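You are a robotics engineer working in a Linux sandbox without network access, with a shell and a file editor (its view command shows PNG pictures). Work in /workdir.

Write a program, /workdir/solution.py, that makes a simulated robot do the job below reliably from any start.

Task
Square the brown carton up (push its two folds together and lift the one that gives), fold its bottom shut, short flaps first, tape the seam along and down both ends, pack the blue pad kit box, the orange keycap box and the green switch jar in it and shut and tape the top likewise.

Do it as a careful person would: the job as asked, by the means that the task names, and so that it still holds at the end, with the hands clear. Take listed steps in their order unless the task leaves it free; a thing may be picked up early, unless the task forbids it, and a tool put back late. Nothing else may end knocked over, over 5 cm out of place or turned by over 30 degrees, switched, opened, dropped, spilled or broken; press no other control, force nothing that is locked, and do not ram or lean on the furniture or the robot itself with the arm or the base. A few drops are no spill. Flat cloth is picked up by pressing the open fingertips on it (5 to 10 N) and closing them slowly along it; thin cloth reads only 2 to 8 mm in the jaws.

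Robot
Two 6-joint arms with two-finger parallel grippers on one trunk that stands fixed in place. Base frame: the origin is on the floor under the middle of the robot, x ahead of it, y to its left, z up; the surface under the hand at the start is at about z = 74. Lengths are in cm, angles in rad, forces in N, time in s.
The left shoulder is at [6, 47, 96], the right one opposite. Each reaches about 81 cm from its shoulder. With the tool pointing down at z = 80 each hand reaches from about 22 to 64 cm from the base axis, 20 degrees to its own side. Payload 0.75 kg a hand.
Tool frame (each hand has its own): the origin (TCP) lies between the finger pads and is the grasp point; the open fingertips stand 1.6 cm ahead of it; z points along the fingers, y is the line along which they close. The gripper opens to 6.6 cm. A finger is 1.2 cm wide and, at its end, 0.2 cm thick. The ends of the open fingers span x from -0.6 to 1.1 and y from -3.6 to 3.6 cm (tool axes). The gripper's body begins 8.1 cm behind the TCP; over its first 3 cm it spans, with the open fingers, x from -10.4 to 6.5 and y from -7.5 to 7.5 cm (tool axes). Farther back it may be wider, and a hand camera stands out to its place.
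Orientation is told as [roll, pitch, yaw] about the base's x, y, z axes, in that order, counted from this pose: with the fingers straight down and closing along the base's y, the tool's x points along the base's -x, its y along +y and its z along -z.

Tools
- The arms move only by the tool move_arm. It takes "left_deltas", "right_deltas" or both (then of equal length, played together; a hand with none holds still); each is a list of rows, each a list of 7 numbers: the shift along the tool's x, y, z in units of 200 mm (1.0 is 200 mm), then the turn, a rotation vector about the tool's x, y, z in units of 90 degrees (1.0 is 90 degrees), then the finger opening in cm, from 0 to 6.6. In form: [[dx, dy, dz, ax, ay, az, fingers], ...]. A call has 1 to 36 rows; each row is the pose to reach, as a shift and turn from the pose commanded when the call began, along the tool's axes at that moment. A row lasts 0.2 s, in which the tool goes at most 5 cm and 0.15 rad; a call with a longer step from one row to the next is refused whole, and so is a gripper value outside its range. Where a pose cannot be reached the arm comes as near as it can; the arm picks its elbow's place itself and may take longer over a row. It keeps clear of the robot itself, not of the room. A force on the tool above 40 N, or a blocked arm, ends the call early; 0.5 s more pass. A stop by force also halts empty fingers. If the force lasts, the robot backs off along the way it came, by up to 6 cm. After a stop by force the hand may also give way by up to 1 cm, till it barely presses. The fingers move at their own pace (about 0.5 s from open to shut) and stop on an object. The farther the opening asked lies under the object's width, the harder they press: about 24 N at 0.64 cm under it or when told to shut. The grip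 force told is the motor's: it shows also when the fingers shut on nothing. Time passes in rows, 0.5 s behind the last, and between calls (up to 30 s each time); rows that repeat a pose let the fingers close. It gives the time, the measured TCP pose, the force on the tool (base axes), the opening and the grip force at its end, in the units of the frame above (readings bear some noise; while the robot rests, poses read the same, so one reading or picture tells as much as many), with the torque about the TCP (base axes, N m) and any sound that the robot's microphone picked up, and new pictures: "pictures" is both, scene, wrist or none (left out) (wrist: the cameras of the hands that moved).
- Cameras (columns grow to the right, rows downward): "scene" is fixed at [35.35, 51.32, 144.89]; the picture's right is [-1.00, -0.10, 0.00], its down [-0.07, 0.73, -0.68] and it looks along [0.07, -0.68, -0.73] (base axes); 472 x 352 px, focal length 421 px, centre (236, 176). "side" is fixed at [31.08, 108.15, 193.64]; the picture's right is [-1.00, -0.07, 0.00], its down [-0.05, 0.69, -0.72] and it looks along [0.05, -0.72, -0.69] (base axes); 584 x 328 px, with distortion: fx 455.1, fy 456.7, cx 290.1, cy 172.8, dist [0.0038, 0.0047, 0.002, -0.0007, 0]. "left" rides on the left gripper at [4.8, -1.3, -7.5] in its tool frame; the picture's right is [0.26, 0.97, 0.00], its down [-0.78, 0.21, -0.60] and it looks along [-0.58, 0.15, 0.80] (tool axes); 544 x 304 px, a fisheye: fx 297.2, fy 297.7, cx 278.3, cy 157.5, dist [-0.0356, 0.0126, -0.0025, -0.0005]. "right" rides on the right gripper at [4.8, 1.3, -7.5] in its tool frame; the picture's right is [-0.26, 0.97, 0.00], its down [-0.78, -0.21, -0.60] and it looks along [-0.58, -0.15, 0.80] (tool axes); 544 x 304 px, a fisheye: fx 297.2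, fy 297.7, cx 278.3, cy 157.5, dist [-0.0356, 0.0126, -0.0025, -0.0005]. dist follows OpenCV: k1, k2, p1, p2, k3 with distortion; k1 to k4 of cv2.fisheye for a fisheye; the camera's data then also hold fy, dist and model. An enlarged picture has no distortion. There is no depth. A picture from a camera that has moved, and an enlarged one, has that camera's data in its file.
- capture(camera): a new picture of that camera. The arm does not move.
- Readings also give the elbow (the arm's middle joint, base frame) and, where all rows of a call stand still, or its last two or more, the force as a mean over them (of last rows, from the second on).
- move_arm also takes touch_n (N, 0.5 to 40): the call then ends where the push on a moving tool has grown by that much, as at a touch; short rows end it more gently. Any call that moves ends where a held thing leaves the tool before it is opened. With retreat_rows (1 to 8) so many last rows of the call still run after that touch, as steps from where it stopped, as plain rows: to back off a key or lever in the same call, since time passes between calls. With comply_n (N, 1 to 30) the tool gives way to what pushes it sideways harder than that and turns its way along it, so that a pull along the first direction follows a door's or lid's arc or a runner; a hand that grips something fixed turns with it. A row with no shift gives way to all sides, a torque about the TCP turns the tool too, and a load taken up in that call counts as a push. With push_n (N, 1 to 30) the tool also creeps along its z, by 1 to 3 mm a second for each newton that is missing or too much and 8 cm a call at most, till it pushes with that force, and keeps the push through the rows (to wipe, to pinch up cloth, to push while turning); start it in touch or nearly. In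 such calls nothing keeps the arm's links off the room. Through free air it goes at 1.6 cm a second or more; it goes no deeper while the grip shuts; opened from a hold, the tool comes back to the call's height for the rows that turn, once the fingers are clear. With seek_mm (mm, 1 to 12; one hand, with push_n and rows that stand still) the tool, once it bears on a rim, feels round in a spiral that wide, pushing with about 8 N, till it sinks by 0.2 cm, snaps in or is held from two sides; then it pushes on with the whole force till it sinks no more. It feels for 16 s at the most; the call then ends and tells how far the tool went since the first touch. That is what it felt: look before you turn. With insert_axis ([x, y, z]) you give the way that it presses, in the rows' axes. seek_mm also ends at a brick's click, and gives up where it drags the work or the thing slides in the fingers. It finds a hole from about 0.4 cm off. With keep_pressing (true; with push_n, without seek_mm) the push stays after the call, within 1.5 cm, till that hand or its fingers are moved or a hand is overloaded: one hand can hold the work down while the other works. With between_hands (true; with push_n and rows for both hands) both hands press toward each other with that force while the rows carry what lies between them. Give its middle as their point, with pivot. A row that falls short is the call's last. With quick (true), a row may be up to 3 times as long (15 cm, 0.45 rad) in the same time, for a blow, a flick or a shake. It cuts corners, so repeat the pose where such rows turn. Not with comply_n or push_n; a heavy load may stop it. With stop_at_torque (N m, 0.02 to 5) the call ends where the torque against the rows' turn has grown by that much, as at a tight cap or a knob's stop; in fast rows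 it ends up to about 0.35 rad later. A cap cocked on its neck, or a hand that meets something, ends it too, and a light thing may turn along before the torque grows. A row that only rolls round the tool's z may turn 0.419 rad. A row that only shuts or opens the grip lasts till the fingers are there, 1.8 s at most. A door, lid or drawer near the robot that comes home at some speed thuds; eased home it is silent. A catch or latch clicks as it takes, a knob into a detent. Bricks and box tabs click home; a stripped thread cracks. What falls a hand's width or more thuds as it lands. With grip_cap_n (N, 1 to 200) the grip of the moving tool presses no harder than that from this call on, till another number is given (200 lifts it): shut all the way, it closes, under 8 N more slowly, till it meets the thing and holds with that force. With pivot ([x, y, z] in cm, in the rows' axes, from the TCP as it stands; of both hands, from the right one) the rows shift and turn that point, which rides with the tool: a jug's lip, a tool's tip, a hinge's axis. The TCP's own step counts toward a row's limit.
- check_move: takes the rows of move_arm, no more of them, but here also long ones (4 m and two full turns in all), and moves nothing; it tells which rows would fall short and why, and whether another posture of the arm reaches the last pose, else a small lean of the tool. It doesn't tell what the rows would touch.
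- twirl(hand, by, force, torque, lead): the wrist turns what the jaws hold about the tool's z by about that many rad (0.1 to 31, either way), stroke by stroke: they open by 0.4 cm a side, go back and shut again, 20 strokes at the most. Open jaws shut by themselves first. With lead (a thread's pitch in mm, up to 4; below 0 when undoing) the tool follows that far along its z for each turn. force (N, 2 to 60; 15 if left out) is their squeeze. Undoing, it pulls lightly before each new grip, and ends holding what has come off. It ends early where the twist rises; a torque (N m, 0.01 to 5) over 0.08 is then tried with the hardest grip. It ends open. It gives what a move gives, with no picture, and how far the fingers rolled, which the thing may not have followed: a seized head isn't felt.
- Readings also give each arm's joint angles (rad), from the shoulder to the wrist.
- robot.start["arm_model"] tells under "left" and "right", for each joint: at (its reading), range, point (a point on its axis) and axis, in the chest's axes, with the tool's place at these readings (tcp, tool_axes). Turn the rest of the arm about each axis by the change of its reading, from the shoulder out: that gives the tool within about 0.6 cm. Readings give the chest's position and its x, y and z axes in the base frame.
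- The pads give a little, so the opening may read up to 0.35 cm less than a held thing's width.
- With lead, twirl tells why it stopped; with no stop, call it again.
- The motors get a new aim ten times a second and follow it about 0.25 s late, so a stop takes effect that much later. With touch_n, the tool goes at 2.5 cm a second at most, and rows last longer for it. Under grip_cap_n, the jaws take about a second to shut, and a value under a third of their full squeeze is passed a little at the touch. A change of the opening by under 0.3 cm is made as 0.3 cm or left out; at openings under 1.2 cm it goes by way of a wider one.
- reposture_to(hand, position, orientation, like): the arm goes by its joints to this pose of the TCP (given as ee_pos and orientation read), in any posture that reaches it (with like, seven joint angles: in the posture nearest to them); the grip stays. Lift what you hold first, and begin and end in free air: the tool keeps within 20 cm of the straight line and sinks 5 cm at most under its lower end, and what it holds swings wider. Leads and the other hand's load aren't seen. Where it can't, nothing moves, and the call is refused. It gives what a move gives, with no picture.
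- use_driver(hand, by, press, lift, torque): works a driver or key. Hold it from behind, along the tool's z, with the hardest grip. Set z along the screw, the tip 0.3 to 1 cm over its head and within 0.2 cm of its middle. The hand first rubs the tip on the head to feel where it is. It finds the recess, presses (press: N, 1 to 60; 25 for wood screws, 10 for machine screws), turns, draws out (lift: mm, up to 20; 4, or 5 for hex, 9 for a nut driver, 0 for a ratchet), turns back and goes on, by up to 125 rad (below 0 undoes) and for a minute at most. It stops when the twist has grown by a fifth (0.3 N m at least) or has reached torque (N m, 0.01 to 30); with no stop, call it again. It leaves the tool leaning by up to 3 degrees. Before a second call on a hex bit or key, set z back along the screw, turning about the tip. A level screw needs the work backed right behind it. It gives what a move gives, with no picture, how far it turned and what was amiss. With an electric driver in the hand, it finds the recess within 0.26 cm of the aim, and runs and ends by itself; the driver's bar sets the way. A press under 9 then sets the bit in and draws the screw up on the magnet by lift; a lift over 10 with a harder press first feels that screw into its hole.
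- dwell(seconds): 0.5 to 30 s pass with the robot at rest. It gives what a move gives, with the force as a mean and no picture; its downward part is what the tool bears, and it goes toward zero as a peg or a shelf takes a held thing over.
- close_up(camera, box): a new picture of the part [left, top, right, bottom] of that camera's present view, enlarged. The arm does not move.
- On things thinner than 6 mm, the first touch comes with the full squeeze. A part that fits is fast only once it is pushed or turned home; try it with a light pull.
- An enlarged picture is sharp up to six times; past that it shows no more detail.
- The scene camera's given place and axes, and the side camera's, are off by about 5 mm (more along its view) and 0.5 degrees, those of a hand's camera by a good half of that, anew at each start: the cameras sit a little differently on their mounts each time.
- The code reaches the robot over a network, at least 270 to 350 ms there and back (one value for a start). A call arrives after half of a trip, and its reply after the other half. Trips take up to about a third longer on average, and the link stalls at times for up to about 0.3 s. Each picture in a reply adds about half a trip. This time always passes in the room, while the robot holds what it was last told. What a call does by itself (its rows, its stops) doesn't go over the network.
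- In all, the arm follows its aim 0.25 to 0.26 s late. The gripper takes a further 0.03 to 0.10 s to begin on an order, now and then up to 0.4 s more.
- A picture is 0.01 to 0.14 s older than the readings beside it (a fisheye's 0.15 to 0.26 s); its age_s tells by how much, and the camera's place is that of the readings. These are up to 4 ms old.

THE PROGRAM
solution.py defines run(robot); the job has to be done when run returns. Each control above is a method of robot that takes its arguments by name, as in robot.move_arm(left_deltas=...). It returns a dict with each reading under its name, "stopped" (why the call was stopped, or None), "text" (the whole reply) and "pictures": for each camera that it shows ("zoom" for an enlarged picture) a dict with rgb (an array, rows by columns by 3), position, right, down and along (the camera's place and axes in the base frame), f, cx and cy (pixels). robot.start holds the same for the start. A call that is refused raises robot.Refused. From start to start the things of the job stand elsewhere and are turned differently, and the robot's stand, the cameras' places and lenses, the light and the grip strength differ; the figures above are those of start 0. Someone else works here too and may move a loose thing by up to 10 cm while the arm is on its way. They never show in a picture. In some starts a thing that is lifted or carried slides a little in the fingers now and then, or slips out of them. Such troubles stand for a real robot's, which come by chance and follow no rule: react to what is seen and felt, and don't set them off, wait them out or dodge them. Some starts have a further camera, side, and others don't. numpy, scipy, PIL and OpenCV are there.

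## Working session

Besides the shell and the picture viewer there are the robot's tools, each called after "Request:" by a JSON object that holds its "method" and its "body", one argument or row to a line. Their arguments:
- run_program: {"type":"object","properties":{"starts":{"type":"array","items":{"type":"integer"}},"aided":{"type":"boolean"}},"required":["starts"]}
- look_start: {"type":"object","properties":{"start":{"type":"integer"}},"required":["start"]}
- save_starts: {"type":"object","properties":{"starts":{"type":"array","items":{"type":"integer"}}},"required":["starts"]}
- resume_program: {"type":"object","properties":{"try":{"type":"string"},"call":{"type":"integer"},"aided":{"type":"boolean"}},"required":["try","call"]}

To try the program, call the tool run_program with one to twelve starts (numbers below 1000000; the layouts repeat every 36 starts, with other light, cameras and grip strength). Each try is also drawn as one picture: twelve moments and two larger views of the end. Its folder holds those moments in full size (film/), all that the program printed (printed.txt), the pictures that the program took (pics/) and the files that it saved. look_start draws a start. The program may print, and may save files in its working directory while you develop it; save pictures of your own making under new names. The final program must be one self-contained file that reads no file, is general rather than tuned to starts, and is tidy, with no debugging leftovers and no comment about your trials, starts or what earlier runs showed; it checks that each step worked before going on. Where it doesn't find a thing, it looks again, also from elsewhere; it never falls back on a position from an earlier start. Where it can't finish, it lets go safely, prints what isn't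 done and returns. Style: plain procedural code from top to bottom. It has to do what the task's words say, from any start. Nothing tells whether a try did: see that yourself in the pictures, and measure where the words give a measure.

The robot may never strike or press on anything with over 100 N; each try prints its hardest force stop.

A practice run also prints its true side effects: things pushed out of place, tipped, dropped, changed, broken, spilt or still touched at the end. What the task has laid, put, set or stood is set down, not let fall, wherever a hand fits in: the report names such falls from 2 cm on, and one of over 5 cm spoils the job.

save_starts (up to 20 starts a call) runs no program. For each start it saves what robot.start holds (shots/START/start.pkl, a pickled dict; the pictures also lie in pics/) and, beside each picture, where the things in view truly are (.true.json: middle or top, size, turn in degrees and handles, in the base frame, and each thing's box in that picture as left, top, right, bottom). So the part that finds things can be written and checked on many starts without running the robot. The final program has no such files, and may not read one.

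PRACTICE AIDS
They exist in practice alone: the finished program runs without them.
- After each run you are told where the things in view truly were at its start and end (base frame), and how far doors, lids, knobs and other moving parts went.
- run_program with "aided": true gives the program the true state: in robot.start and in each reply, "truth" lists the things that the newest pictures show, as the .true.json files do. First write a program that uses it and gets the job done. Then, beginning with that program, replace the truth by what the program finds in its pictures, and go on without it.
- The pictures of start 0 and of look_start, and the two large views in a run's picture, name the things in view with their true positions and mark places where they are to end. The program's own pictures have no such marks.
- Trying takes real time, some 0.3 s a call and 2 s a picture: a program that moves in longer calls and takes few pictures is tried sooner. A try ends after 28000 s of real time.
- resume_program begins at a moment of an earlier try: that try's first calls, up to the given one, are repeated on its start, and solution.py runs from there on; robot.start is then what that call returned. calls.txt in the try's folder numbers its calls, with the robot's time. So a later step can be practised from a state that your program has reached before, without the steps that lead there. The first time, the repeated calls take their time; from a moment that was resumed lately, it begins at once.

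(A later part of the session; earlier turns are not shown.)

```bash
cd /workdir && sed -n 520,1089p src/c_job.py
```

```text
    move(right=[grip(c, f, 1.2), grip(goal, g, 1.2), grip(goal, g, -0.2)], step=1)
    fingers(4, ['right'])
    move(right=within_reach('right', *grip(goal, g, 13)))


# ---------------------------------------------------------------- flaps

def flap_pose(hand, c, f, top, long, angle, radius, g, lean, back, rise=0.0):
    """The hand's pose that has its outer fingertip on a flap, leaning outward and toward the shoulder; and the flap's own way."""
    inward = -SIDE[hand] * np.cross(UP, f) if long else SIDE[hand] * f
    x = -f if long else SIDE[hand] * np.cross(UP, f)
    hinge = at(c, top - BOARD * (1 if long else 2)) - (WIDTH if long else LENGTH) / 2 * inward
    along, out = sin(angle) * inward + cos(angle) * UP, sin(angle) * UP - cos(angle) * inward
    for more in range(0, 21, 2):
        r = axes(tan(lean) * inward - tan(back + more) * x - UP, x)
        p = tip(hinge + radius * along + BOARD * out + rise * UP, r, abs(g), -np.sign(r[:, 1] @ inward) * g / 2)
        if stretch(hand, *p[:2]) < REACH:
            break
    return p, along


def both(step):
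    return step if isinstance(step, dict) else dict.fromkeys(HANDS, step)


def flap_moves(place, steps, step=1.0):
    return move(**{h: [flap_pose(h, *place, *both(s)[h])[0] for s in steps] for h in both(steps[0])}, step=step)


def flap_approach(place, first):
    """Comes in along each flap, which lies a good twenty degrees inside of its first step, and from above."""
    paths = {}
    for h, s in both(first).items():
        (p, r, g), _ = flap_pose(h, *place, *s)
        along = flap_pose(h, *place, min(s[0] + 22, 0), *s[1:])[1]
        paths[h] = [(p + 3 * along + (1.5 + 2 * np.hypot(*along[:2]) + 1.5 * (s[2] < 0)) * UP, r, g), (p + 3 * along, r, g), (p, r, g)]
    travel(**{h: path[0] for h, path in paths.items()})
    move(**paths, step=1.5)
    settle()


def flap_push(place, steps):
    """Pushes flaps through these steps, making up for what each arm trails; tells whether they went freely."""
    trail = {h: np.zeros(3) for h in HANDS}
    for step in map(both, steps):
        goals = {h: flap_pose(h, *place, *s) for h, s in step.items()}
        for _ in range(3):
            stopped = move(**{h: (p - trail[h], r, g) for h, ((p, r, g), _) in goals.items()}, step=0.7)
            flap_note(step, place) if DEV.get('flaps') else None  #dev
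            if stopped or any(opening(h) > abs(s[2]) + 0.8 or held_up(h) > 3.5 for h, s in step.items()):
                log('  flap blocked'); flap_note(step, place); zoom('blocked', at(place[0], place[2] + 2), 17)  #dev
                return False
            behind = 0
            for h, ((p, _, _), along) in goals.items():
                miss = trail[h] + 0.8 * (pose(h)[0] - p)
                miss -= (miss @ along) * along * (step[h][0] < 100)
                miss *= min(1, 3 / max(np.linalg.norm(miss), 1e-6))
                behind = max(behind, np.linalg.norm(miss - trail[h]) * (step[h][0] < 60))
                trail[h] = miss
            if behind < 0.5:
                break
    return True


def flap_leave():
    move(**{h: (*pose(h), 4.5) for h in HANDS}, step=1.5)
    move(**{h: within_reach(h, at(pose(h)[0], 103), pose(h)[1]) for h in HANDS}, step=1.5)


SHORT_STEPS = [(-24, 5, 5, 8, 24), (5, 5, 4.4, 14, 24), (20, 5, 4.4, 17, 23), (36, 5, 4.4, 21, 20), (54, 5, 4.4, 26, 15),
               (72, 5, 4.4, 29, 10), (90, 5, 4.4, 30, 7), (98, 4.8, 2.6, 27, 6), (108, 4.6, 0, 22, 6), (122, 4.5, 0, 15, 5),
               (133, 4.4, 0, 11, 5), (142, 4.3, 0, 7, 5), (149, 4.3, 0, 5, 5), (155, 4.3, 0, 4, 5)]
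LONG_STEPS = [(-35, 5.2, 4.8, 28, 0), (-15, 5, 4.4, 28, 0), (5, 5.2, 4.2, 30, 0), (15, 5.2, 4.2, 32, 0), (25, 5.2, 4.2, 36, 0), (36, 5.2, 4.2, 40, 0),
              (48, 5.1, 4.2, 46, 0), (62, 5, 3.6, 51, 0), (78, 4.8, 2.6, 50, 0), (93, 4.8, 1.6, 46, 0)]
LONG_HOLD = (94, 4, 0, 42, 0)
LONG_RELEASE = [(70, 5, 1.6, 44, 0), (45, 5.2, 1.6, 42, 0), (30, 5.5, 1.6, 42, 0, 5)]


def fold_shorts(c, f, top, now, most):
    """Folds the short flaps in and creases them, bent past flat, so that they stay down."""
    place = (c, f, top, False)
    steps = [{h: max((t for t in SHORT_STEPS if t[0] <= min(s[0], most[h]))) for h in HANDS} for s in SHORT_STEPS if s[0] > min(min(now) - 35, 60)]
    flap_approach(place, {h: (min(s[0], angle - 24), *s[1:]) for (h, s), angle in zip(steps[0].items(), now)})
    if not flap_push(place, steps[1:] + steps[-1:]):
        return flap_leave()
    flap_moves(place, [(120, 4.3, 0, 14, 5), (90, 4.5, 0, 14, 8), (60, 5, 0, 14, 14), (60, 5, 0, 14, 26, 8)], 1.5)


def long_start(now):
    return min(now, 0) - 22, 5.2, 4.8, 28, 0


def long_steps(now):
    """The steps that bring a long flap from this angle to flat."""
    return [s for s in LONG_STEPS if s[0] > now - 10]


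def fold_longs(c, f, top, now):
    """Folds and creases both long flaps at once."""
    place = (c, f, top, True)
    flap_approach(place, dict(zip(HANDS, map(long_start, now))))
    if not flap_push(place, long_steps(min(*now, 0)) + LONG_STEPS[-1:]):
        return flap_leave()
    flap_moves(place, LONG_RELEASE, 1.5)


def fold_longs_in_turn(c, f, top, now):
    """The left hand, astride its long flap, keeps the near short flap down while the right folds the other; then it folds its own."""
    place, now = (c - 5 * f, f, top, True), np.minimum(now, 0)
    flap_approach(place, {'left': (now[0] - 22, 5.5, OPEN, 12, 5), 'right': long_start(now[1])})
    astride = (0, -1.4, 5.8, 10, 5)
    steps = [{'left': (-65, 2.3, OPEN, 12, 5)}, {'left': astride}] + [{'left': astride, 'right': s} for s in long_steps(now[1])[:-1] + [LONG_HOLD]]
    if not flap_push(place, steps):
        return flap_leave()
    flap_moves(place, [{'left': s} for s in ((-70, 2, OPEN, 12, 5), (-45, 5.5, OPEN, 15, 5), (-38, 5, 4.8, 28, 0))], 1.5)
    if not flap_push(place, [{'left': s} for s in long_steps(-8) + LONG_STEPS[-1:]]):
        return flap_leave()
    flap_moves(place, LONG_RELEASE, 1.5)


def fold_last_long(c, f, top, now):
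    """One hand presses its flap shut and so keeps the carton in place while the other folds the flap that still stands."""
    place, (hand, other) = (c, f, top, True), [HANDS[k] for k in np.argsort(now)]
    flap_approach(place, {hand: long_start(min(now)), other: long_steps(20)[0]})
    if not flap_push(place, [{other: s} for s in long_steps(40)[:-1] + [LONG_HOLD, (99, *LONG_HOLD[1:])]]):
        return flap_leave()
    if not flap_push(place, [{hand: s} for s in long_steps(min(*now, 0)) + LONG_STEPS[-1:]]):
        return flap_leave()
    flap_moves(place, LONG_RELEASE, 1.5)


def spread_longs(c, f, top):
    """Hooks the long flaps from inside and bends them outward to make room for the hand."""
    place = (c, f, top, True)
    flap_approach(place, (24, 5.2, -OPEN, 8, 8))
    flap_push(place, [(angle, 5.2, -OPEN, 8, 8) for angle in (0, -12, -24, -36, -50, -64)])
    note('spread')  #dev
    flap_moves(place, [(-45, 5.2, -OPEN, 8, 8), (-15, 5.5, -OPEN, 8, 8), (-15, 5.5, -OPEN, 8, 8, 8)], 1.5)


# ---------------------------------------------------------------- taping

def gun_path(c, nose):
    """From the lying gun's handle up to where it has swung against the hand, which lies back on the way to keep the gun nearly level."""
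    tcp = at(c, TABLE + 2.9) + turn(UP, heading(nose)) @ GUN_GRIP
    options = sorted(((yaw, roll) for yaw in range(-10, 11, 2) for roll in range(-6, 7, 2)), key=np.linalg.norm)
    for back in range(35, -1, -5):
        for yaw, roll in options:
            r = turn(UP, yaw) @ turn(nose, roll) @ axes(-UP, nose)
            path = [(at(tcp + 5 * (a / 62) ** 2 * nose, TABLE + 20.85 * sin(a + 8)), turn(np.cross(nose, UP), back * a / (62 - back)) @ r)
                    for a in np.linspace(0, 62 - back, 5)]
            path.append((path[-1][0] + UP, path[-1][1]))
            q = np.array([joints('right', *p) for p in path + [(path[-1][0] + 12 * UP, path[-1][1]), (tcp + 9 * UP, r)]])
            if np.ptp(q[:, 5]) < 1.2 and np.abs(q[:, 5]).max() < HIGH[5] - 0.06 and q[:, 4].min() > 0.2:
                return path
    raise Failed('the tape gun is out of reach')


def gun_pose(c, f, top, a, h, lean, across=0.0):
    """The right hand's pose that has the roller a along the seam and h over it, the gun leaning toward the robot as nearly so as the arm reaches."""
    l, (roller, gun) = np.cross(UP, f), S['gun']
    turns = [turn(l, -lean - more) @ np.column_stack([-UP, f, -l]) @ gun.T for more in sorted(range(-12, 13), key=abs)]
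    poses = [(at(c, top + h) + a * f + across * l - r @ roller, r) for r in turns]
    return min(poses, key=lambda p: max(stretch('right', *p), REACH + 0.4))


def roller_at(c, f, top):
    """How far the roller is along the seam, and how high over it."""
    p, r = pose('right')
    return np.array([f, UP]) @ (p + r @ S['gun'][0] - at(c, top))


def holding_gun():
    return 1.6 < opening('right') < 2.8 and S['grip']['right'] == 0 and S['reply']['right_grasp_force'] > 3


def grip_gun(c, nose, side, path):
    """Comes down to the path's start, looking at the gun on the way, and grips its handle loosely; gives the path as corrected, or None."""
    travel(right=(path[0][0] + 14 * UP, path[0][1], OPEN))
    slack = 4.5 if side else 3
    for height in (10, 4):
        move(right=(path[0][0] + height * UP, path[0][1]))
        settle(['right'])
        seen = see_gun(*look('right'), [np.r_[c[:2], heading(nose)]], slack, side, True)
        told_gun(seen and seen[1:])  #dev
        if not seen or np.linalg.norm(seen[1] - c) > slack - 0.2:
            return None
        across = np.cross(UP, nose)
        shift = (seen[1] - c + (path[0][0] - c) @ nose * (seen[2] - nose)) @ across * across
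        shift += (0 if side else 0.5) * ((seen[1] - c) @ nose - 0.2) * nose
        c, path = c + shift, [(p + shift, r) for p, r in path]
    if not move(right=(*path[0], 5 + abs(sin(side))), step=1):
        fingers(0, ['right'], grip_cap_n=10)
    return path if 1.6 < opening('right') < 3.8 else None


def release_gun():
    fingers(5.5, ['right'], grip_cap_n=200)
    move(right=within_reach('right', *shifted('right', 9 * UP)[:2]))


def tip_gun(c, nose, side):
    """Takes the gun that stands on edge by its handle and tips it over onto its plate."""
    tcp, r = lying_gun(np.r_[c[:2], heading(nose)], side)[5].mean(0) + 0.6 * UP, gun_path(c, nose)[0][1]
    path = grip_gun(c, nose, side, [within_reach('right', tcp + a / 25 * UP, turn(nose, -a * sin(side)) @ r) for a in (0, 25, 50)])
    if path:
        fingers(0, ['right'], grip_cap_n=200)
        move(right=path[1:], step=1.5)
        st('tipped', ['right'])  #dev
    release_gun()


def turn_gun_over(c, nose):
    """Lifts the gun by its handle's end until it hangs, stands it on its nose and lays it down on its plate."""
    tcp, r = gun_path(c + turn(UP, heading(nose)) @ vec(-5.2, 3.5, 0), nose)[0]
    path = grip_gun(c, nose, 180, [within_reach('right', tcp + 14 * (a / 90) ** 2 * nose + 28 * sin(a) * UP, r) for a in range(0, 91, 15)])
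    foot, r = vec(max(52, S['edge'] + 22), S['home'][0][1], TABLE), axes(-UP, way(180))
    if path and not move(right=path[1:], step=1.5):
        fingers(0, ['right'], grip_cap_n=200)
        travel(right=within_reach('right', foot + vec(2.9, 0, 30), r))
        st('hanging', ['right'])  #dev
    if holding_gun():
        bear_down(['right'], 0.8, 9)
        st('on nose', ['right'])  #dev
        arm = vec(2.9, 0, pose('right')[0][2] - TABLE)
        move(right=[within_reach('right', foot + arm, r)] * 4, grip_cap_n=10)
        move(right=[within_reach('right', foot + turn(way(90), -a) @ arm + max(a - 50, 0) / 7 * way(0), r) for a in range(10, 91, 10)], step=1.2)
        st('laid', ['right'])  #dev
        S['lies'] = (foot - 10 * way(0), way(0), 0)
    release_gun()


def lift_gun(c, nose):
    """Lifts the gun's handle in a loose grip, so that it swings against the hand, and then holds it tight."""
    path = grip_gun(c, nose, 0, gun_path(c, nose))
    if path:
        move(right=path[1:], step=1.5)
    fingers(0 if holding_gun() else 5, ['right'], grip_cap_n=200)
    st('gun up', ['right'])  #dev
    if holding_gun():
        move(right=within_reach('right', at(path[-1][0], 102), path[-1][1]))
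    gun = axes(vec(cos(GUN_STOP), 0, -sin(GUN_STOP)), vec(sin(GUN_STOP), 0, cos(GUN_STOP))).T
    S['gun'] = (gun @ (GUN_ROLLER - GUN_GRIP + 0.5 * way(0)), gun)


def take_gun():
    """Picks the gun up, after laying it on its plate if it has fallen otherwise. Its home follows half way where someone has moved it."""
    last = S['lies'][0]
    c, nose, side = find_gun()
    if np.linalg.norm(c - last) > 4:
        S['home'] = (S['home'][0] + (c - last) / 2, S['home'][1])
    for tries in range(9):
        grip = at(c, TABLE + 3) - (10.5 if side else 5.3) * nose
        awkward = grip[0] < 27 + 4 * max(nose[0], 0) or stretch('right', grip, DOWN_AXES) > REACH
        if awkward and side % 180 == 0 and tries % 3 < 2:
            drag(c, nose, c + 10 * unit(vec(48, -47, TABLE) - c), 0, {'right': vec(2.5, 0, 0)}, TABLE + 5.7, 6, 0.4)
        elif side == 180:
            turn_gun_over(c, nose)
        elif side:
            tip_gun(c, nose, side)
        else:
            lift_gun(c, nose)
        if holding_gun():
            return
        c, nose, side = find_gun()
    raise Failed('the tape gun is not picked up')


def lay_gun():
    """Lowers the gun, nearly level, onto its nose and lays down its handle, which turns in the fingers."""
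    c, nose, _ = S['lies'] = (*S['home'], 0)
    path = gun_path(c - 1.2 * nose, nose)
    above = within_reach('right', at(path[-1][0], 102), path[-1][1])
    if travel(right=above) and holding_gun():
        reposture('right', *above)
    need(gap(pose('right'), above)[0] < 3 or not holding_gun(), 'the tape gun is not put back')
    for point in path[::-1]:
        gun_state('  lay') if DEV.get('gun') else None  #dev
        if holding_gun():
            move(right=point, step=1.5)
    release_gun()


def return_gun():
    """Puts the gun back, anew if it has slipped and come to lie elsewhere."""
    for last in (False, False, True):
        if holding_gun():
            lay_gun()
        (c, nose, side), (home, direction) = find_gun(), S['home']
        log('   gun off home', (c - home)[:2], round(wrap(heading(nose) - heading(direction))))  #dev
        if last or (np.linalg.norm(c - home) < 3.5 and nose @ direction > cos(20) and not side):
            return
        take_gun()


def sight_side(c, f, top):
    """The left camera sees the held gun and the carton from the side, until the roller is where it is thought to be. Tells whether it is."""
    l = np.cross(UP, f)
    for ahead in (2, 4, 0, 6, 3):
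        go_clear(left=look_pose('left', at(c, top + 14) + ahead * f + 32 * l, at(c, top + 3) + 10 * f))
        settle(['right'])
        (p, r), (roller, gun) = pose('right'), S['gun']
        view, known = onto_side(*look('left'), standing(S['carton']))
        (seen, seen_axes), share = see_from_side(view, p + r @ roller, r @ gun, f)
        told_held(f'side {known:.2f}', seen, seen_axes, share, c, f, top)  #dev
        if known > 0.5 and share > 0.45:
            S['gun'] = (r.T @ (seen - p), r.T @ seen_axes)
            roll((c, f, top), [(15, 1.5, 18)], 1)
            if np.linalg.norm(np.cross(seen - p - r @ roller, l)) < 1.2:
                return True
    return False


def sight_front(c, f, top, widest, bias=(0, 0)):
    """The left camera sees the held gun along the seam: that tells how far it is off the seam and tilted."""
    l, (p, r), (roller, gun) = np.cross(UP, f), pose('right'), S['gun']
    view = onto_seam(*look('left'), c, f, top)
    seen, seen_axes = see_from_front(view, p + r @ roller, r @ gun, f, np.arange(-widest, widest + 1.0))
    told_held('front', seen, seen_axes, 0, c, f, top)  #dev
    r, tilt = S['aim']['right'][1], np.degrees(np.arcsin(seen_axes[2, 2])) - bias[1]
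    S['gun'] = (roller + r.T @ l * ((seen - c) @ l - bias[0]), r.T @ turn(f, -tilt) @ r @ gun)


def hold_seam(c, f, top):
    """The left hand's open fingers press both long flaps shut near the robot; tells whether neither flap has got between them."""
    r = axes(tan(25) * f - UP, -f)
    spot = at(c, top) + max(-6.5, (S['edge'] + 1.5 - c[0]) / f[0]) * f + 0.3 * np.cross(UP, f)
    travel(left=tip(spot + 9 * UP, r, OPEN))
    settle(['left'])
    move(left=[tip(spot + 5 * UP, r, OPEN), tip(spot + UP, r, OPEN), tip(spot - 0.6 * UP, r, 4)], step=1)
    move(left=tip(spot - 1.5 * UP, r, 4), step=0.5)
    st('hold', ['left'])  #dev
    return held_up('left') < 2


def hold_beside(c, f, top):
    """The left hand makes way for the gun and, leaning in from the left, presses its shut fingers on the flap."""
    l = np.cross(UP, f)
    r, spot = axes(tan(10) * f - l - UP, -f), at(c, top) + 2 * f + 6 * l
    way_there = vec((-8, 2, 4), (0, 1, 3), (0, 0, 1), (0, 0.4, -1.1)) @ np.array([f, l, UP])
    move(left=[shifted('left', 3.5 * UP)] + [tip(spot + p, r, 0) for p in way_there], step=1.5)


def roll(place, steps, step):
    return move(right=[gun_pose(*place, *s) for s in steps], step=step, spin=0.05)


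def rub_far_wall(place):
    """Rolls down and up the far wall, harder and to either side until the tape has been heard to run."""
    start = S['rips']
    for a, across in ((8.7, 0.8), (8, 0.8), (7.6, -0.2), (7.2, 1.9)):
        roll(place, [(14.5, -1.5, 7, across)], 1)
        before = S['rips']  #dev
        roll(place, [(a, -1.5, 7, across)], 0.5)
        pressed = S['rips']  #dev
        roll(place, [(a, -5.8, 7, across)], 0.3)
        gun_note('wall', *place); down = S['rips']  #dev
        roll(place, [(a, -0.5, 7, across)], 0.3)
        log('     rips', a, across, pressed - before, down - pressed, S['rips'] - down)  #dev
        if S['rips'] - start > 2 or not holding_gun():
            break


def climb_corner(place):
    """Rolls over the far corner; tells whether the roller rests on top."""
    for a, h in ((9.9, 2.3), (9.0, 3.4), (8.0, 4.5)):
        roll(place, [(a + 0.1, h - 1.2, 12, 0.3), (a + 0.4, h, 12), (a, h - 0.4, 12), (a, -0.8, 12), (min(a, 8.5) - 0.3, -1.0, 10)], 0.25)
        gun_note('on', *place)  #dev
        if roller_at(*place)[0] < 11.5 and roller_at(*place)[1] > 0:
            return holding_gun()
    return False


def roll_along(place, end):
    """Rolls along the seam to this station; tells whether the roller got there on top."""
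    roll(place, [(min(roller_at(*place)[0], 8.5) - 0.2, -1.0, 10), (end, -1.0, 10)], 0.5)
    gun_note('along', *place)  #dev
    a, h = roller_at(*place)
    return holding_gun() and a < end + 3.5 and h > -0.3


def lay_strip(place, line):
    """With the flaps held shut: sights the gun onto the seam and rolls it up the far wall and along the top."""
    for widest in (6, 3):
        settle(['right'])
        sight_front(*place, widest)
        roll(place, [(15, 1.5, 18)], 1)
    gun_note('hover', *place); mark('hover')  #dev
    rub_far_wall(line)
    if holding_gun() and climb_corner(line):
        sight_front(*place, 4, (-0.2, -2))
        if roll_along(line, 2.5):
            hold_beside(*place)
            roll_along(line, -9)


def tape(c, f, top, across):
    """Brings the gun in from the right, sights it, lays one strip and takes it away again."""
    l = np.cross(UP, f)
    place, line = (c, f, top), (c + across * l, f, top)
    p, r = gun_pose(*place, 15.5, 2.5, 18)
    outside = (at(p - 26 * l - 3 * f, 106), r)
    travel(right=outside)
    move(right=[(p - 14 * l, r), (p, r)])
    if holding_gun() and sight_side(*place):
        if hold_seam(*line):
            lay_strip(place, line)
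        move(left=[shifted('left', -4 * S['aim']['left'][1][:, 2]), shifted('left', 5 * l + 8 * UP)], step=1)
        mark('taped')  #dev
    a, h = roller_at(*place)
    rise = 3 * f if a > 11.5 else max(6.5 - h, 0) * UP
    move(right=[shifted('right', rise), shifted('right', rise - 12 * l)], step=2)
    travel(right=outside)


def untaped(c, f, top, views):
    """Looks at both ends of the carton too, and names the stretches that lack tape."""
    l, x = np.cross(UP, f), np.r_[S['carton'][:4], SHUT, S['carton'][8]]
    go_clear(left=look_pose('left', at(c, top + 12) - 22 * f + 17 * l, at(c, top - 2) - 10 * f),
             right=look_pose('right', at(c, top + 13) + 19 * f - 19 * l, at(c, top - 2) + 10 * f))
    close = [onto_carton(view, standing(x)) for view in look(*HANDS)]
    marks = tape_marks(close, x)
    marks[1] = np.convolve(tape_marks(views[:2] + close, x)[1], (0.5, 0.5), 'valid')
    log('   marks', ' | '.join(' '.join('%d' % (100 * v) for v in m) for m in marks))  #dev
    return [name for name, mark in zip(('far end', 'seam', 'near end'), marks) if mark.min() < 0.07]


def tape_end(end, c, f, top, flaps):
    """Lays a strip from either end, turning the carton round in between, and more as long as a stretch has not stuck; gives the carton's place."""
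    missing, states = ['seam'], [flaps]
    for across in (0, 0, 0.4, -0.4, 0, 0.4, -0.4):
        if 'near end' in missing and 'far end' not in missing:
            f = -f
        c, f = slide_in_place(end, c, f, states)
        mark('ready')  #dev
        rest('left')
        take_gun()
        tape(c, f, top, across)
        return_gun()
        c, f, flaps, views = find_standing(c, f, top, *([SHUT, CREASED] if 'seam' in missing else [SHUT]))
        shut = min(flaps[2:]) > 80
        missing, states = (untaped(c, f, top, views), [SHUT]) if shut else (['seam'], [flaps])
        note('closed', True, 14); log('missing', missing); mark('closed')  #dev
        if not missing:
            break
    need(shut, f'the {end} is not taped')
    S['flaws'] += [f"the {end}'s {name} is not wholly taped" for name in missing]
    return c, f


# ---------------------------------------------------------------- shutting an end, turning the carton over

def astray(c, f, goal, g):
    """By how many degrees the standing carton has to be turned, if it is not where it should be; else None."""
    yaw = wrap(heading(g) - heading(f))
    log('placed?', (c - goal)[:2], round(-yaw))  #dev
    return yaw if np.linalg.norm(c - goal) > 2 or abs(yaw) > 6 else None


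def slide_in_place(end, c, f, states):
    """Slides and turns the carton, its upper flaps folded, by two fingertips at opposite corners; gives where it then stands."""
    goal, g, top = work_place(end)
    for _ in range(7):
        yaw = astray(c, f, goal, g)
        if yaw is None:
            break
        steps = 1 + abs(yaw) // 66
        to = goal if steps == 1 else vec(max(goal[0], S['edge'] + 10), goal[1], TABLE)
        corner = max((vec(i, j, 0) for i in (-7.5, 7.5) for j in (-5, 5)), key=lambda p: (turn(UP, heading(f) + yaw / steps / 2) @ p)[1])
        need(np.linalg.norm(c - goal) < 14, 'the carton has got out of reach')
        drag(c, f, to, yaw / steps + np.clip(yaw, -3, 3), {h: SIDE[h] * corner for h in HANDS}, top, 9, 0.6)
        c, f, *_ = find_standing(to, turn(UP, yaw / steps) @ f, top, *states)
    return c, f


def stand_ready(end, c, f, flaps):
    """Sees that the open carton stands on its work place."""
    goal, g, top = work_place(end)
    for _ in range(3):
        yaw = astray(c, f, goal, g)
        if yaw is None:
            break
        turned = turn(UP, np.clip(yaw, -40, 40)) @ f
        shift_carton(c, f, top, goal, turned)
        c, f, flaps, _ = find_standing(goal, turned, top, UPRIGHT)
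    return c, f, top, flaps


def erect(c, u, goal):
    """Squares the carton and stands it bottom up on its work place, anew if it has fallen over."""
    for last in (False, False, True):
        c, u, angle = square(c, u, goal)
        rest('left')
        stand_up(c, u, angle)
        mark('standing')  #dev
        try:
            return stand_ready('bottom', *find_standing(*work_place('bottom'), UPRIGHT)[:3])
        except Failed:
            need(not last, 'the carton is not stood up')
            u = None


def shut_end(end, c, f, top, flaps):
    """Folds the upper flaps, short ones first; gives the carton's place and flap angles."""
    packed = end == 'top'
    most, least_rest = ({'left': 133, 'right': 149}, vec(70, 80)) if packed else (both(155), vec(83, 83))
    for _ in range(3):
        fold_shorts(c, f, top, flaps[:2], most)
        c, f, flaps, _ = find_standing(c, f, top, np.r_[85, 85, flaps[2:]])
        mark('shorts')  #dev
        if all(flaps[:2] > least_rest):
            break
    need(min(flaps[:2]) > 65, f'the short {end} flaps are not folded')
    for _ in range(4):
        if max(flaps[2:]) > 36:
            fold_last_long(c, f, top, flaps[2:])
        elif packed or min(flaps[:2]) < 80:
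            fold_longs_in_turn(c, f, top, flaps[2:])
        else:
            fold_longs(c, f, top, flaps[2:])
        c, f, flaps, _ = find_standing(c, f, top, np.r_[np.minimum(flaps[:2], 89), 50, 50])
        mark('longs')  #dev
        if min(flaps[2:]) > 36:
            break
    need(min(flaps[2:]) > 33, f'the long {end} flaps are not folded')
    return c, f, top, flaps


def flip(c, f):
    """Takes the carton firmly between the fingertips of both hands by its long walls and turns it over."""
    grip = FLAP + 2.3
    height = WALL + FLAP + BOARD - grip
    place, g, _ = work_place('top')
    place, g = vec(max(place[0], S['edge'] + 9.5), place[1] - 0.3, TABLE), turn(UP, 2) @ g
    via = vec(max(37.5, place[0]), -4, TABLE)

    def hands(p, z, f, out, roll):
        l = np.cross(UP, f)
        return {h: tip(at(p, TABLE + z) + SIDE[h] * (WIDTH / 2 + BOARD + out) * l, turn(l, roll + FLIP_ROLL[h]) @ axes(-SIDE[h] * l, -f), 3) for h in HANDS}

    def play(steps, step):
        path = [hands(*s) for s in steps]
        return move(**{h: [p[h] for p in path] for h in HANDS}, step=step, spin=0.09)

    travel(**hands(c, 22, f, 4, 0))
    play([(c, grip, f, 2.5, 0)], 2)
    settle()
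    play([(c, grip, f, -1.2, 0)], 0.5)
    kept_apart = sum(SIDE[h] * (pose(h)[0] - S['aim'][h][0]) @ np.cross(UP, f) for h in HANDS)
    out = -1.2 - max(3.3 - kept_apart, 0) / 2
    play([(c, grip, f, out, 0)], 0.5)
    st('squeeze'); note('squeeze')  #dev
    play([(c, grip + 2, f, out, 0)] + [(via, 21, way(-12), out, a) for a in range(0, 181, 30)] + [(place, height + 4, g, out, 180)], 1.5)
    st('turned'); note('turned')  #dev
    bear_down(HANDS, 0.4, 4.5)
    st('down'); note('down')  #dev
    height = np.mean([pose(h)[0][2] for h in HANDS]) - TABLE
    play([(place, height, g, 2.5, 180), (place, 24, g, 4, 180)], 2)


def turn_over(c, f):
    """Turns the carton until its taped end no longer shows; gives its place and flap angles."""
    for _ in range(3):
        flip(*slide_in_place('bottom', c, f, [SHUT]))
        c, f, flaps, views = find_standing(*work_place('top'), UPRIGHT)
        log('   still taped?', np.median(tape_marks(views[:2], np.r_[S['carton'][:4], SHUT, 0])[1]))  #dev
        if np.median(tape_marks(views[:2], np.r_[S['carton'][:4], SHUT, 0])[1]) < 0.25:
            return c, f, flaps
        c, f, *_ = find_standing(c, f, work_place('bottom')[2], SHUT)
    raise Failed('the carton is not turned over')
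```

```bash
cd /workdir && cat src/d_main.py src/t_x.py src/devhead.py; cat dg.sh lg.sh
```

```text
# ---------------------------------------------------------------- the job

def job():
    c, u = survey()
    goal = squaring_place(*S['home'])
    rest('right')
    clear_room(work_room(c, u, goal), outline(c, u, -11, 26, -13, 13))
    mark('cleared')  #dev
    c, f = tape_end('bottom', *shut_end('bottom', *erect(c, u, goal)))
    c, f, top, _ = stand_ready('top', *turn_over(c, f))
    mark('flipped')  #dev
    spread_longs(c, f, top)
    mark('spread')  #dev
    c, f, flaps = pack(c, f, top)
    tape_end('top', *shut_end('top', c, f, top, flaps))


def let_go():
    """Puts the tape gun back, sets down whatever else a hand still holds, and takes both hands clear."""
    try:
        if 'gun' in S and holding_gun():
            return_gun()
    except Failed as trouble:
        S['flaws'].append(str(trouble))
    for h in HANDS:
        if S['grip'][h] == 0 and opening(h) > 0.2:
            bear_down([h], 0.5, 30)
            fingers(OPEN, [h], grip_cap_n=200)
    rest(*HANDS)


def run(robot):
    robot = start(robot)  #dev
    #final begin(robot)
    try:
        job()
    except Exception as trouble:
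        import traceback; isinstance(trouble, Failed) or log('CRASH', traceback.format_exc()[-900:])  #dev
        S['flaws'].append(f'{trouble}, and the steps after that are not done')
    let_go()
    log('END', S['flaws'])  #dev
    print('Not done: ' + '; '.join(S['flaws']) if S['flaws'] else 'The carton is packed, shut and taped.')


def run(robot):
    robot, name = resume(robot)
    global move
    plain = move
    def stepwise(left=None, right=None, **k):
        if isinstance(right, list) and len(right) > 5:
            for i, p in enumerate(right):
                s = plain(right=p, **k)
                st(f'pt{i}', ['right']); note(f'  pt{i}')
                if s: return s
            return None
        return plain(left, right, **k)
    try:
        c, u, angle = vec(38.6, -10.8, 74), way(-89), 92
        for l in open(glob.glob('/workdir/runs/086_start183')[0] + '/log.txt'):
            if ' tube [' in l and int(l.split()[0][1:]) < 19: x = np.array(l.split('[')[1].split(']')[0].split(), float)
        c, u, angle = at(x, TABLE), way(x[2]), x[3]; log(x)
        rest('left')
        move = stepwise
        stand_up(c, u, angle)
        note('end', True, 22)
    except Exception as trouble:
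        import traceback; log('FAILED', trouble if isinstance(trouble, Failed) else traceback.format_exc()[-900:])
import os, glob, pickle
from PIL import Image
np.set_printoptions(precision=1, suppress=True, linewidth=200)
DEV = {'n': 0, 'log': None, 'cam': {}, 'warn': set()}
def log(*a):
    if DEV['log'] is None: DEV['log'] = open('log.txt', 'w')
    print(*a, file=DEV['log'], flush=True)
def save(pic, name):
    DEV['n'] += 1
    Image.fromarray(pic['rgb']).save(f"s{DEV['n']:02d}_{str(name).replace(' ','_')}.png")
def zoom(name, p, half=25, cam='side'):
    rb = S['robot']
    if not S.get('side', 1): cam = 'scene'
    if cam not in DEV['cam']: DEV['cam'][cam] = rb.capture(camera=cam)['pictures'][cam]
    c = DEV['cam'][cam]; d = np.asarray(p, float) - c['position']; z = d @ c['along']
    u = np.array([c['cx'] + c['f'] * (d @ c['right']) / z, c['cy'] + c['f'] * (d @ c['down']) / z]); H, W = c['rgb'].shape[:2]
    h = min(half * c['f'] / z, H / 2); w = h * W / H
    u[0] = np.clip(u[0], w, W - w); u[1] = np.clip(u[1], h, H - h)
    save(rb.close_up(camera=cam, box=[int(u[0] - w), int(u[1] - h), int(u[0] + w), int(u[1] + h)])['pictures']['zoom'], name)
def shot(name, cam):
    r = S['robot'].capture(camera=cam); save(r['pictures'][cam], name); return r
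def st(name='', hands=HANDS):
    r = S['reply']
    for h in hands:
        p, R = pose(h)
        log(f"  {name} {h[0]} p={p} err={p - S['aim'][h][0]} F={np.round(r[h + '_ft_force'])} o={r[h + '_opening']} g={r[h + '_grasp_force']}")
class Spy:
    def __init__(s, rb): s.rb = rb; s.start = rb.start; s.Refused = rb.Refused; s.n = 0
    def __getattr__(s, name):
        f = getattr(s.rb, name)
        def g(**k):
            s.n += 1
            r = f(**k)
            for l in (r.get('text') or '').split('\n'):
                if 'out of reach' in l or 'heard' in l or 'left the' in l: log('  TEXT', s.n, l[:160])
            if r.get('stopped'): log('  STOPPED', s.n, r['stopped'][:110])
            return r
        return g
def mark(name):
    os.makedirs('state', exist_ok=True)
    pickle.dump({k: v for k, v in S.items() if k != 'robot'} | {'reply': {a: b for a, b in S['reply'].items() if a != 'pictures'}}, open(f"state/{S['robot'].n}.pkl", 'wb'))
    log(f"== {name} call {S['robot'].n} t={S['reply']['clock']:.0f}")
def start(robot, run=None, call=0):
    rb = Spy(robot)
    if run is None: begin(rb); S['side'] = 'side' in rb.start['pictures']; S['T'] = {}
    else:
        S.update(pickle.load(open(glob.glob(f'/workdir/runs/{run}*/state/{call}.pkl')[0], 'rb'))); S['robot'] = rb; rb.n = call
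    S.setdefault('rips', 0)
    S['aided'] = 'truth' in rb.start
    return rb
HULL = np.array([(x, y, z) for x in (-6, -11.3) for y in (-2.2, 2.2) for z in (-9.5, -13.8)] + [(x, y, z) for x in (-2, 2) for y in (-7.5, 7.5) for z in (-8.1, -11.3)]
    + [(6.3, y, z) for y in (-2, 2) for z in (-7.3, -9.4)] + [(0, 0, 1.6)] + [(x, y, z) for x in (-2.3, 2.3) for y in (-2.3, 2.3) for z in (-15, -22)])
def platform(h, p, r):
    P = p + HULL @ r.T
    return np.maximum(P[:, 0] - 19.9, P[:, 2] - 84).min()
_lead = lead
def lead(h, p, r):
    q, d = joints(h, p, r), stretch(h, p, r)
    bad = [i for i in range(6) if q[i] < LOW[i] + .05 or q[i] > HIGH[i] - .05] + (['far'] if d > 59.3 else [])
    bad += ['body'] if platform(h, p, r) < -1.5 else []
    key = (h, tuple(bad), S['robot'].n)
    if bad and key not in DEV['warn']: DEV['warn'].add(key); log('  LIMIT', S['robot'].n, h, bad, p, np.round(q, 2).tolist(), round(d, 1))
    return _lead(h, p, r)

def resume(robot):
    """Finds the saved state that belongs to this moment; gives the robot and the mark's name."""
    n = os.getcwd().split('start')[-1]
    for d in sorted(glob.glob(f'/workdir/runs/*_start{n}'), reverse=True):
        if d == os.getcwd() or not os.path.exists(d + '/log.txt'): continue
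        for l in open(d + '/log.txt'):
            if l.startswith('== ') and abs(float(l.split('t=')[1]) - robot.start['clock']) < 7:
                w = l.split(); rb = start(robot, d.split('/')[-1], int(w[3])); log('resumed', d[-12:], l.strip()); return rb, w[1]
#!/bin/bash
# digest: marks and placings
cd /workdir; for d in runs/$1*; do echo "## ${d: -3}"; grep -E "marks|^== (flipped|longs|standing|packed|cleared)|gun off|STOPPED|thud|END|CRASH" $d/log.txt | sed -E 's/ +/ /g; s/\[ /[/g' | awk '/marks/{split($0,a,"|"); n=split(a[2],b," "); m=999; for(i=1;i<=n;i++) if(b[i]<m){m=b[i];k=i}; printf "M%s| %d@%d |%s\n",a[1],m,k,a[3]; next} /STOPPED/{printf "STOP%s(%s) ", $2, substr($0,length($0)-75,0) ($0~/left the tool/?"left":$0~/force/?"force":"?"); next} /thud/{printf "THUD%s ",$2; next} {printf "%s; ", $0}' | sed -E 's/ marks//; s/call [0-9]+ //g; s/== //g; s/ gun off home /g/; s/\.([] ])/\1/g'; echo; done
#!/bin/bash
# usage: lg.sh RUN [from-pattern] [grep -v pattern]
cd /workdir; for d in runs/$1*; do echo "#### $d"; sed -n "/${2:-.}/,\$p" $d/log.txt | grep -vE "${3:-^aside|took|^flat}" | sed -E "s/(ba|fr|le|ri)[BT]=-?[01] //g; s/np.float[0-9]*//g; s/array//g; s/ +/ /g; s/\[ /[/g; s/-0\. /0 /g; s/\.([] ])/\1/g" | cut -c1-150; done
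```

```bash
cd /workdir && ./dg.sh 090 | cut -c1-900
```

```text
## 191
cleared t=121; standing t=348; longs t=431; g[0.3 0.3] 4; M 27 28 28 27 | 4@24 | 0 0 0 0
STOP579(left) g[-0.4 0.4] 3; M 26 27 26 25 | 66@15 | 69 62 61 54
flipped t=1161; packed t=1262; packed t=1330; packed t=1428; longs t=1531; g[0.5 0.5] 4; M 26 27 28 27 | 11@24 | 2 1 0 15
g[0.3 0.3] 3; M 25 27 27 27 | 69@14 | 22 22 26 32
END []; 
## 197
cleared t=126; STOP191(left) standing t=357; longs t=480; g[1.5 -1.4] -7; M 18 20 20 20 | 3@24 | 0 0 0 0
g[0.6 -0.5] -9; M 18 19 20 19 | 35@19 | 87 81 85 83
flipped t=1113; packed t=1212; packed t=1286; packed t=1346; longs t=1488; g[0.5 -1.1] -8; M 19 19 20 22 | 11@24 | 0 0 0 21
g[0.6 -1 ] -8; M 20 21 21 21 | 34@19 | 41 39 34 36
END []; 
## 199
cleared t=169; standing t=395; longs t=483; g[-1 0.2] 3; M 22 24 23 22 | 0@22 | 0 0 0 0
g[-0.9 -0.4] 3; M 23 24 23 23 | 43@17 | 75 73 67 65
flipped t=1132; packed t=1231; packed t=1292; packed t=1371; longs t=1472; g[-0.8 -0.1] 4; M 24 24 25 26 | 0@23 | 0 0 0 32
g[-1.1 0.1] 4; M 22 24 23 22 | 50@16 | 48 49 48 52
END []; 
## 201
cleared t=252; standing t=846; longs t=990; g[1.3 -1.4] -8; M 24 28 25 26 | 57@18 | 0 0 0 0
g[1 -1.4] -7; M 23 24 25 25 | 57@18 | 87 84 80 75
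flipped t=1703; packed t=1877; packed t=1941; packed t=2006; longs t=2146; STOP1500(force) STOP1523(force) g[0.9 -1.5] -9; M 28 27 27 28 | 17@24 | 0 0 0 7
STOP1828(force) g[0.7 -1.4] -9; M 26 27 26 25 | 54@18 | 18 18 17 25
END []; 
## 202
cleared t=166; standing t=674; longs t=856; g[-2.1 0 ] -3; STOP699(force)  gun off home [-1.3 0.3] 2; M 28 29 29 27 | 2@24 | 0 0 0 0
END ['the tape gun is not picked up, and the steps after that are not done']; 
## 203
cleared t=152; standing t=371; longs t=545; g[0.9 1.1] 5; M 21 22 22 22 | 3@24 | 0 0 0 0
g[0.6 1 ] 5; M 24 24 23 23 | 52@18 | 60 60 56 54
flipped t=1235; packed t=1329; packed t=1422; packed t=1483; longs t=1582; g[0.7 1.1] 5; M 24 24 25 26 | 16@24 | 3 0 0 10
g[-0 1.1] 6; M 22 24 24 23 | 51@18 | 25 26 30 32
END []; 
## 204
cleared t=133; standing t=583; longs t=734; STOP475(force) STOP500(force) g[0.1 -2.1] -8; M 20 23 22 21 | 11@24 | 0 0 0 0
STOP776(force) STOP802(force) STOP826(force) STOP852(force) STOP879(force) g[-0.2 -2 ] -7; M 16 16 20 17 | 58@18 | 64 61 56 55
flipped t=1697; packed t=1809; packed t=1877; packed t=1941; longs t=2124; STOP1470(force) STOP1494(force) g[0.2 -2.2] -8; M 0 10 8 5 | 14@24 | 0 0 0 3
STOP1650(force) STOP1676(force) g[0.6 -1.7] -8; M 1 12 11 9 | 13@24 | 0 0 0 3
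STOP1830(force) STOP1857(force) STOP1880(force) g[-0.4 -2 ] -7; M 1 12 10 10 | 12@24 | 0 0 0 0
STOP2037(force) STOP2065(force) STOP2092(force) g[-0 -2] -8; M 0 14 13 12 | 13@24 | 0 0 0 2
STOP2249(force) STOP2277(force) g[-0.1 -2 ] -8; M 1 8 7 7 | 12@24 | 0 0 0 0
STOP2432(force) STOP2456(force) STOP2482(force) STOP2509(force) g[-0.2 -1.9] -8; M 0 9 11 9 | 12@24 | 0 0 0 4
STOP2669(force) STOP2695(force) g[-0.1 -2.1] -8; M 0 10 9 11 | 12@24 | 0 0 0 3
END ["the top's far end is not wholly taped", "the top's near end is not wholly taped"]; 
## 205
cleared t=168; standing t=397; longs t=483; g[-0.2 -0.3] 1; M 23 23 23 22 | 3@24 | 0 0 1 0
g[-0.8 -0.8] 0; M 25 23 23 24 | 29@19 | 70 66 65 62
flipped t=1151; packed t=1253; packed t=1322; packed t=1383; longs t=1487; g[0.1 0.1] -1; M 24 26 26 26 | 16@24 | 0 0 0 11
g[-0.6 -0.3] 1; M 25 26 26 25 | 41@17 | 15 12 14 15
END []; 
## 206
cleared t=116; STOP233(force) standing t=480; longs t=627; THUD519 STOP519(left) g[14.1 21.9] 165;  gun off home [-2.4 -0.8] -9; M 26 26 27 23 | 9@24 | 1 0 0 0
g[-0.9 -1.2] -9; M 24 25 26 25 | 60@18 | 72 64 57 54
flipped t=1318; packed t=1416; packed t=1479; packed t=1538; longs t=1636; g[-0.8 -1.4] -10; M 28 27 27 28 | 17@24 | 0 0 1 5
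g[-1.2 -1.3] -10; M 24 26 25 22 | 58@18 | 19 20 23 25
END []; 
## 207
cleared t=157; standing t=381; longs t=493; g[-0.4 0.7] 7; M 23 24 25 24 | 42@18 | 0 0 0 0
g[-0.7 0.6] 8; M 23 25 25 24 | 41@19 | 101 94 89 84
flipped t=1133; packed t=1225; packed t=1287; packed t=1348; longs t=1447; g[-0.2 0.8] 8; M 25 24 26 27 | 16@24 | 0 0 0 1
g[-0.6 0.9] 8; M 24 25 26 26 | 40@18 | 48 40 29 17
END []; 
```

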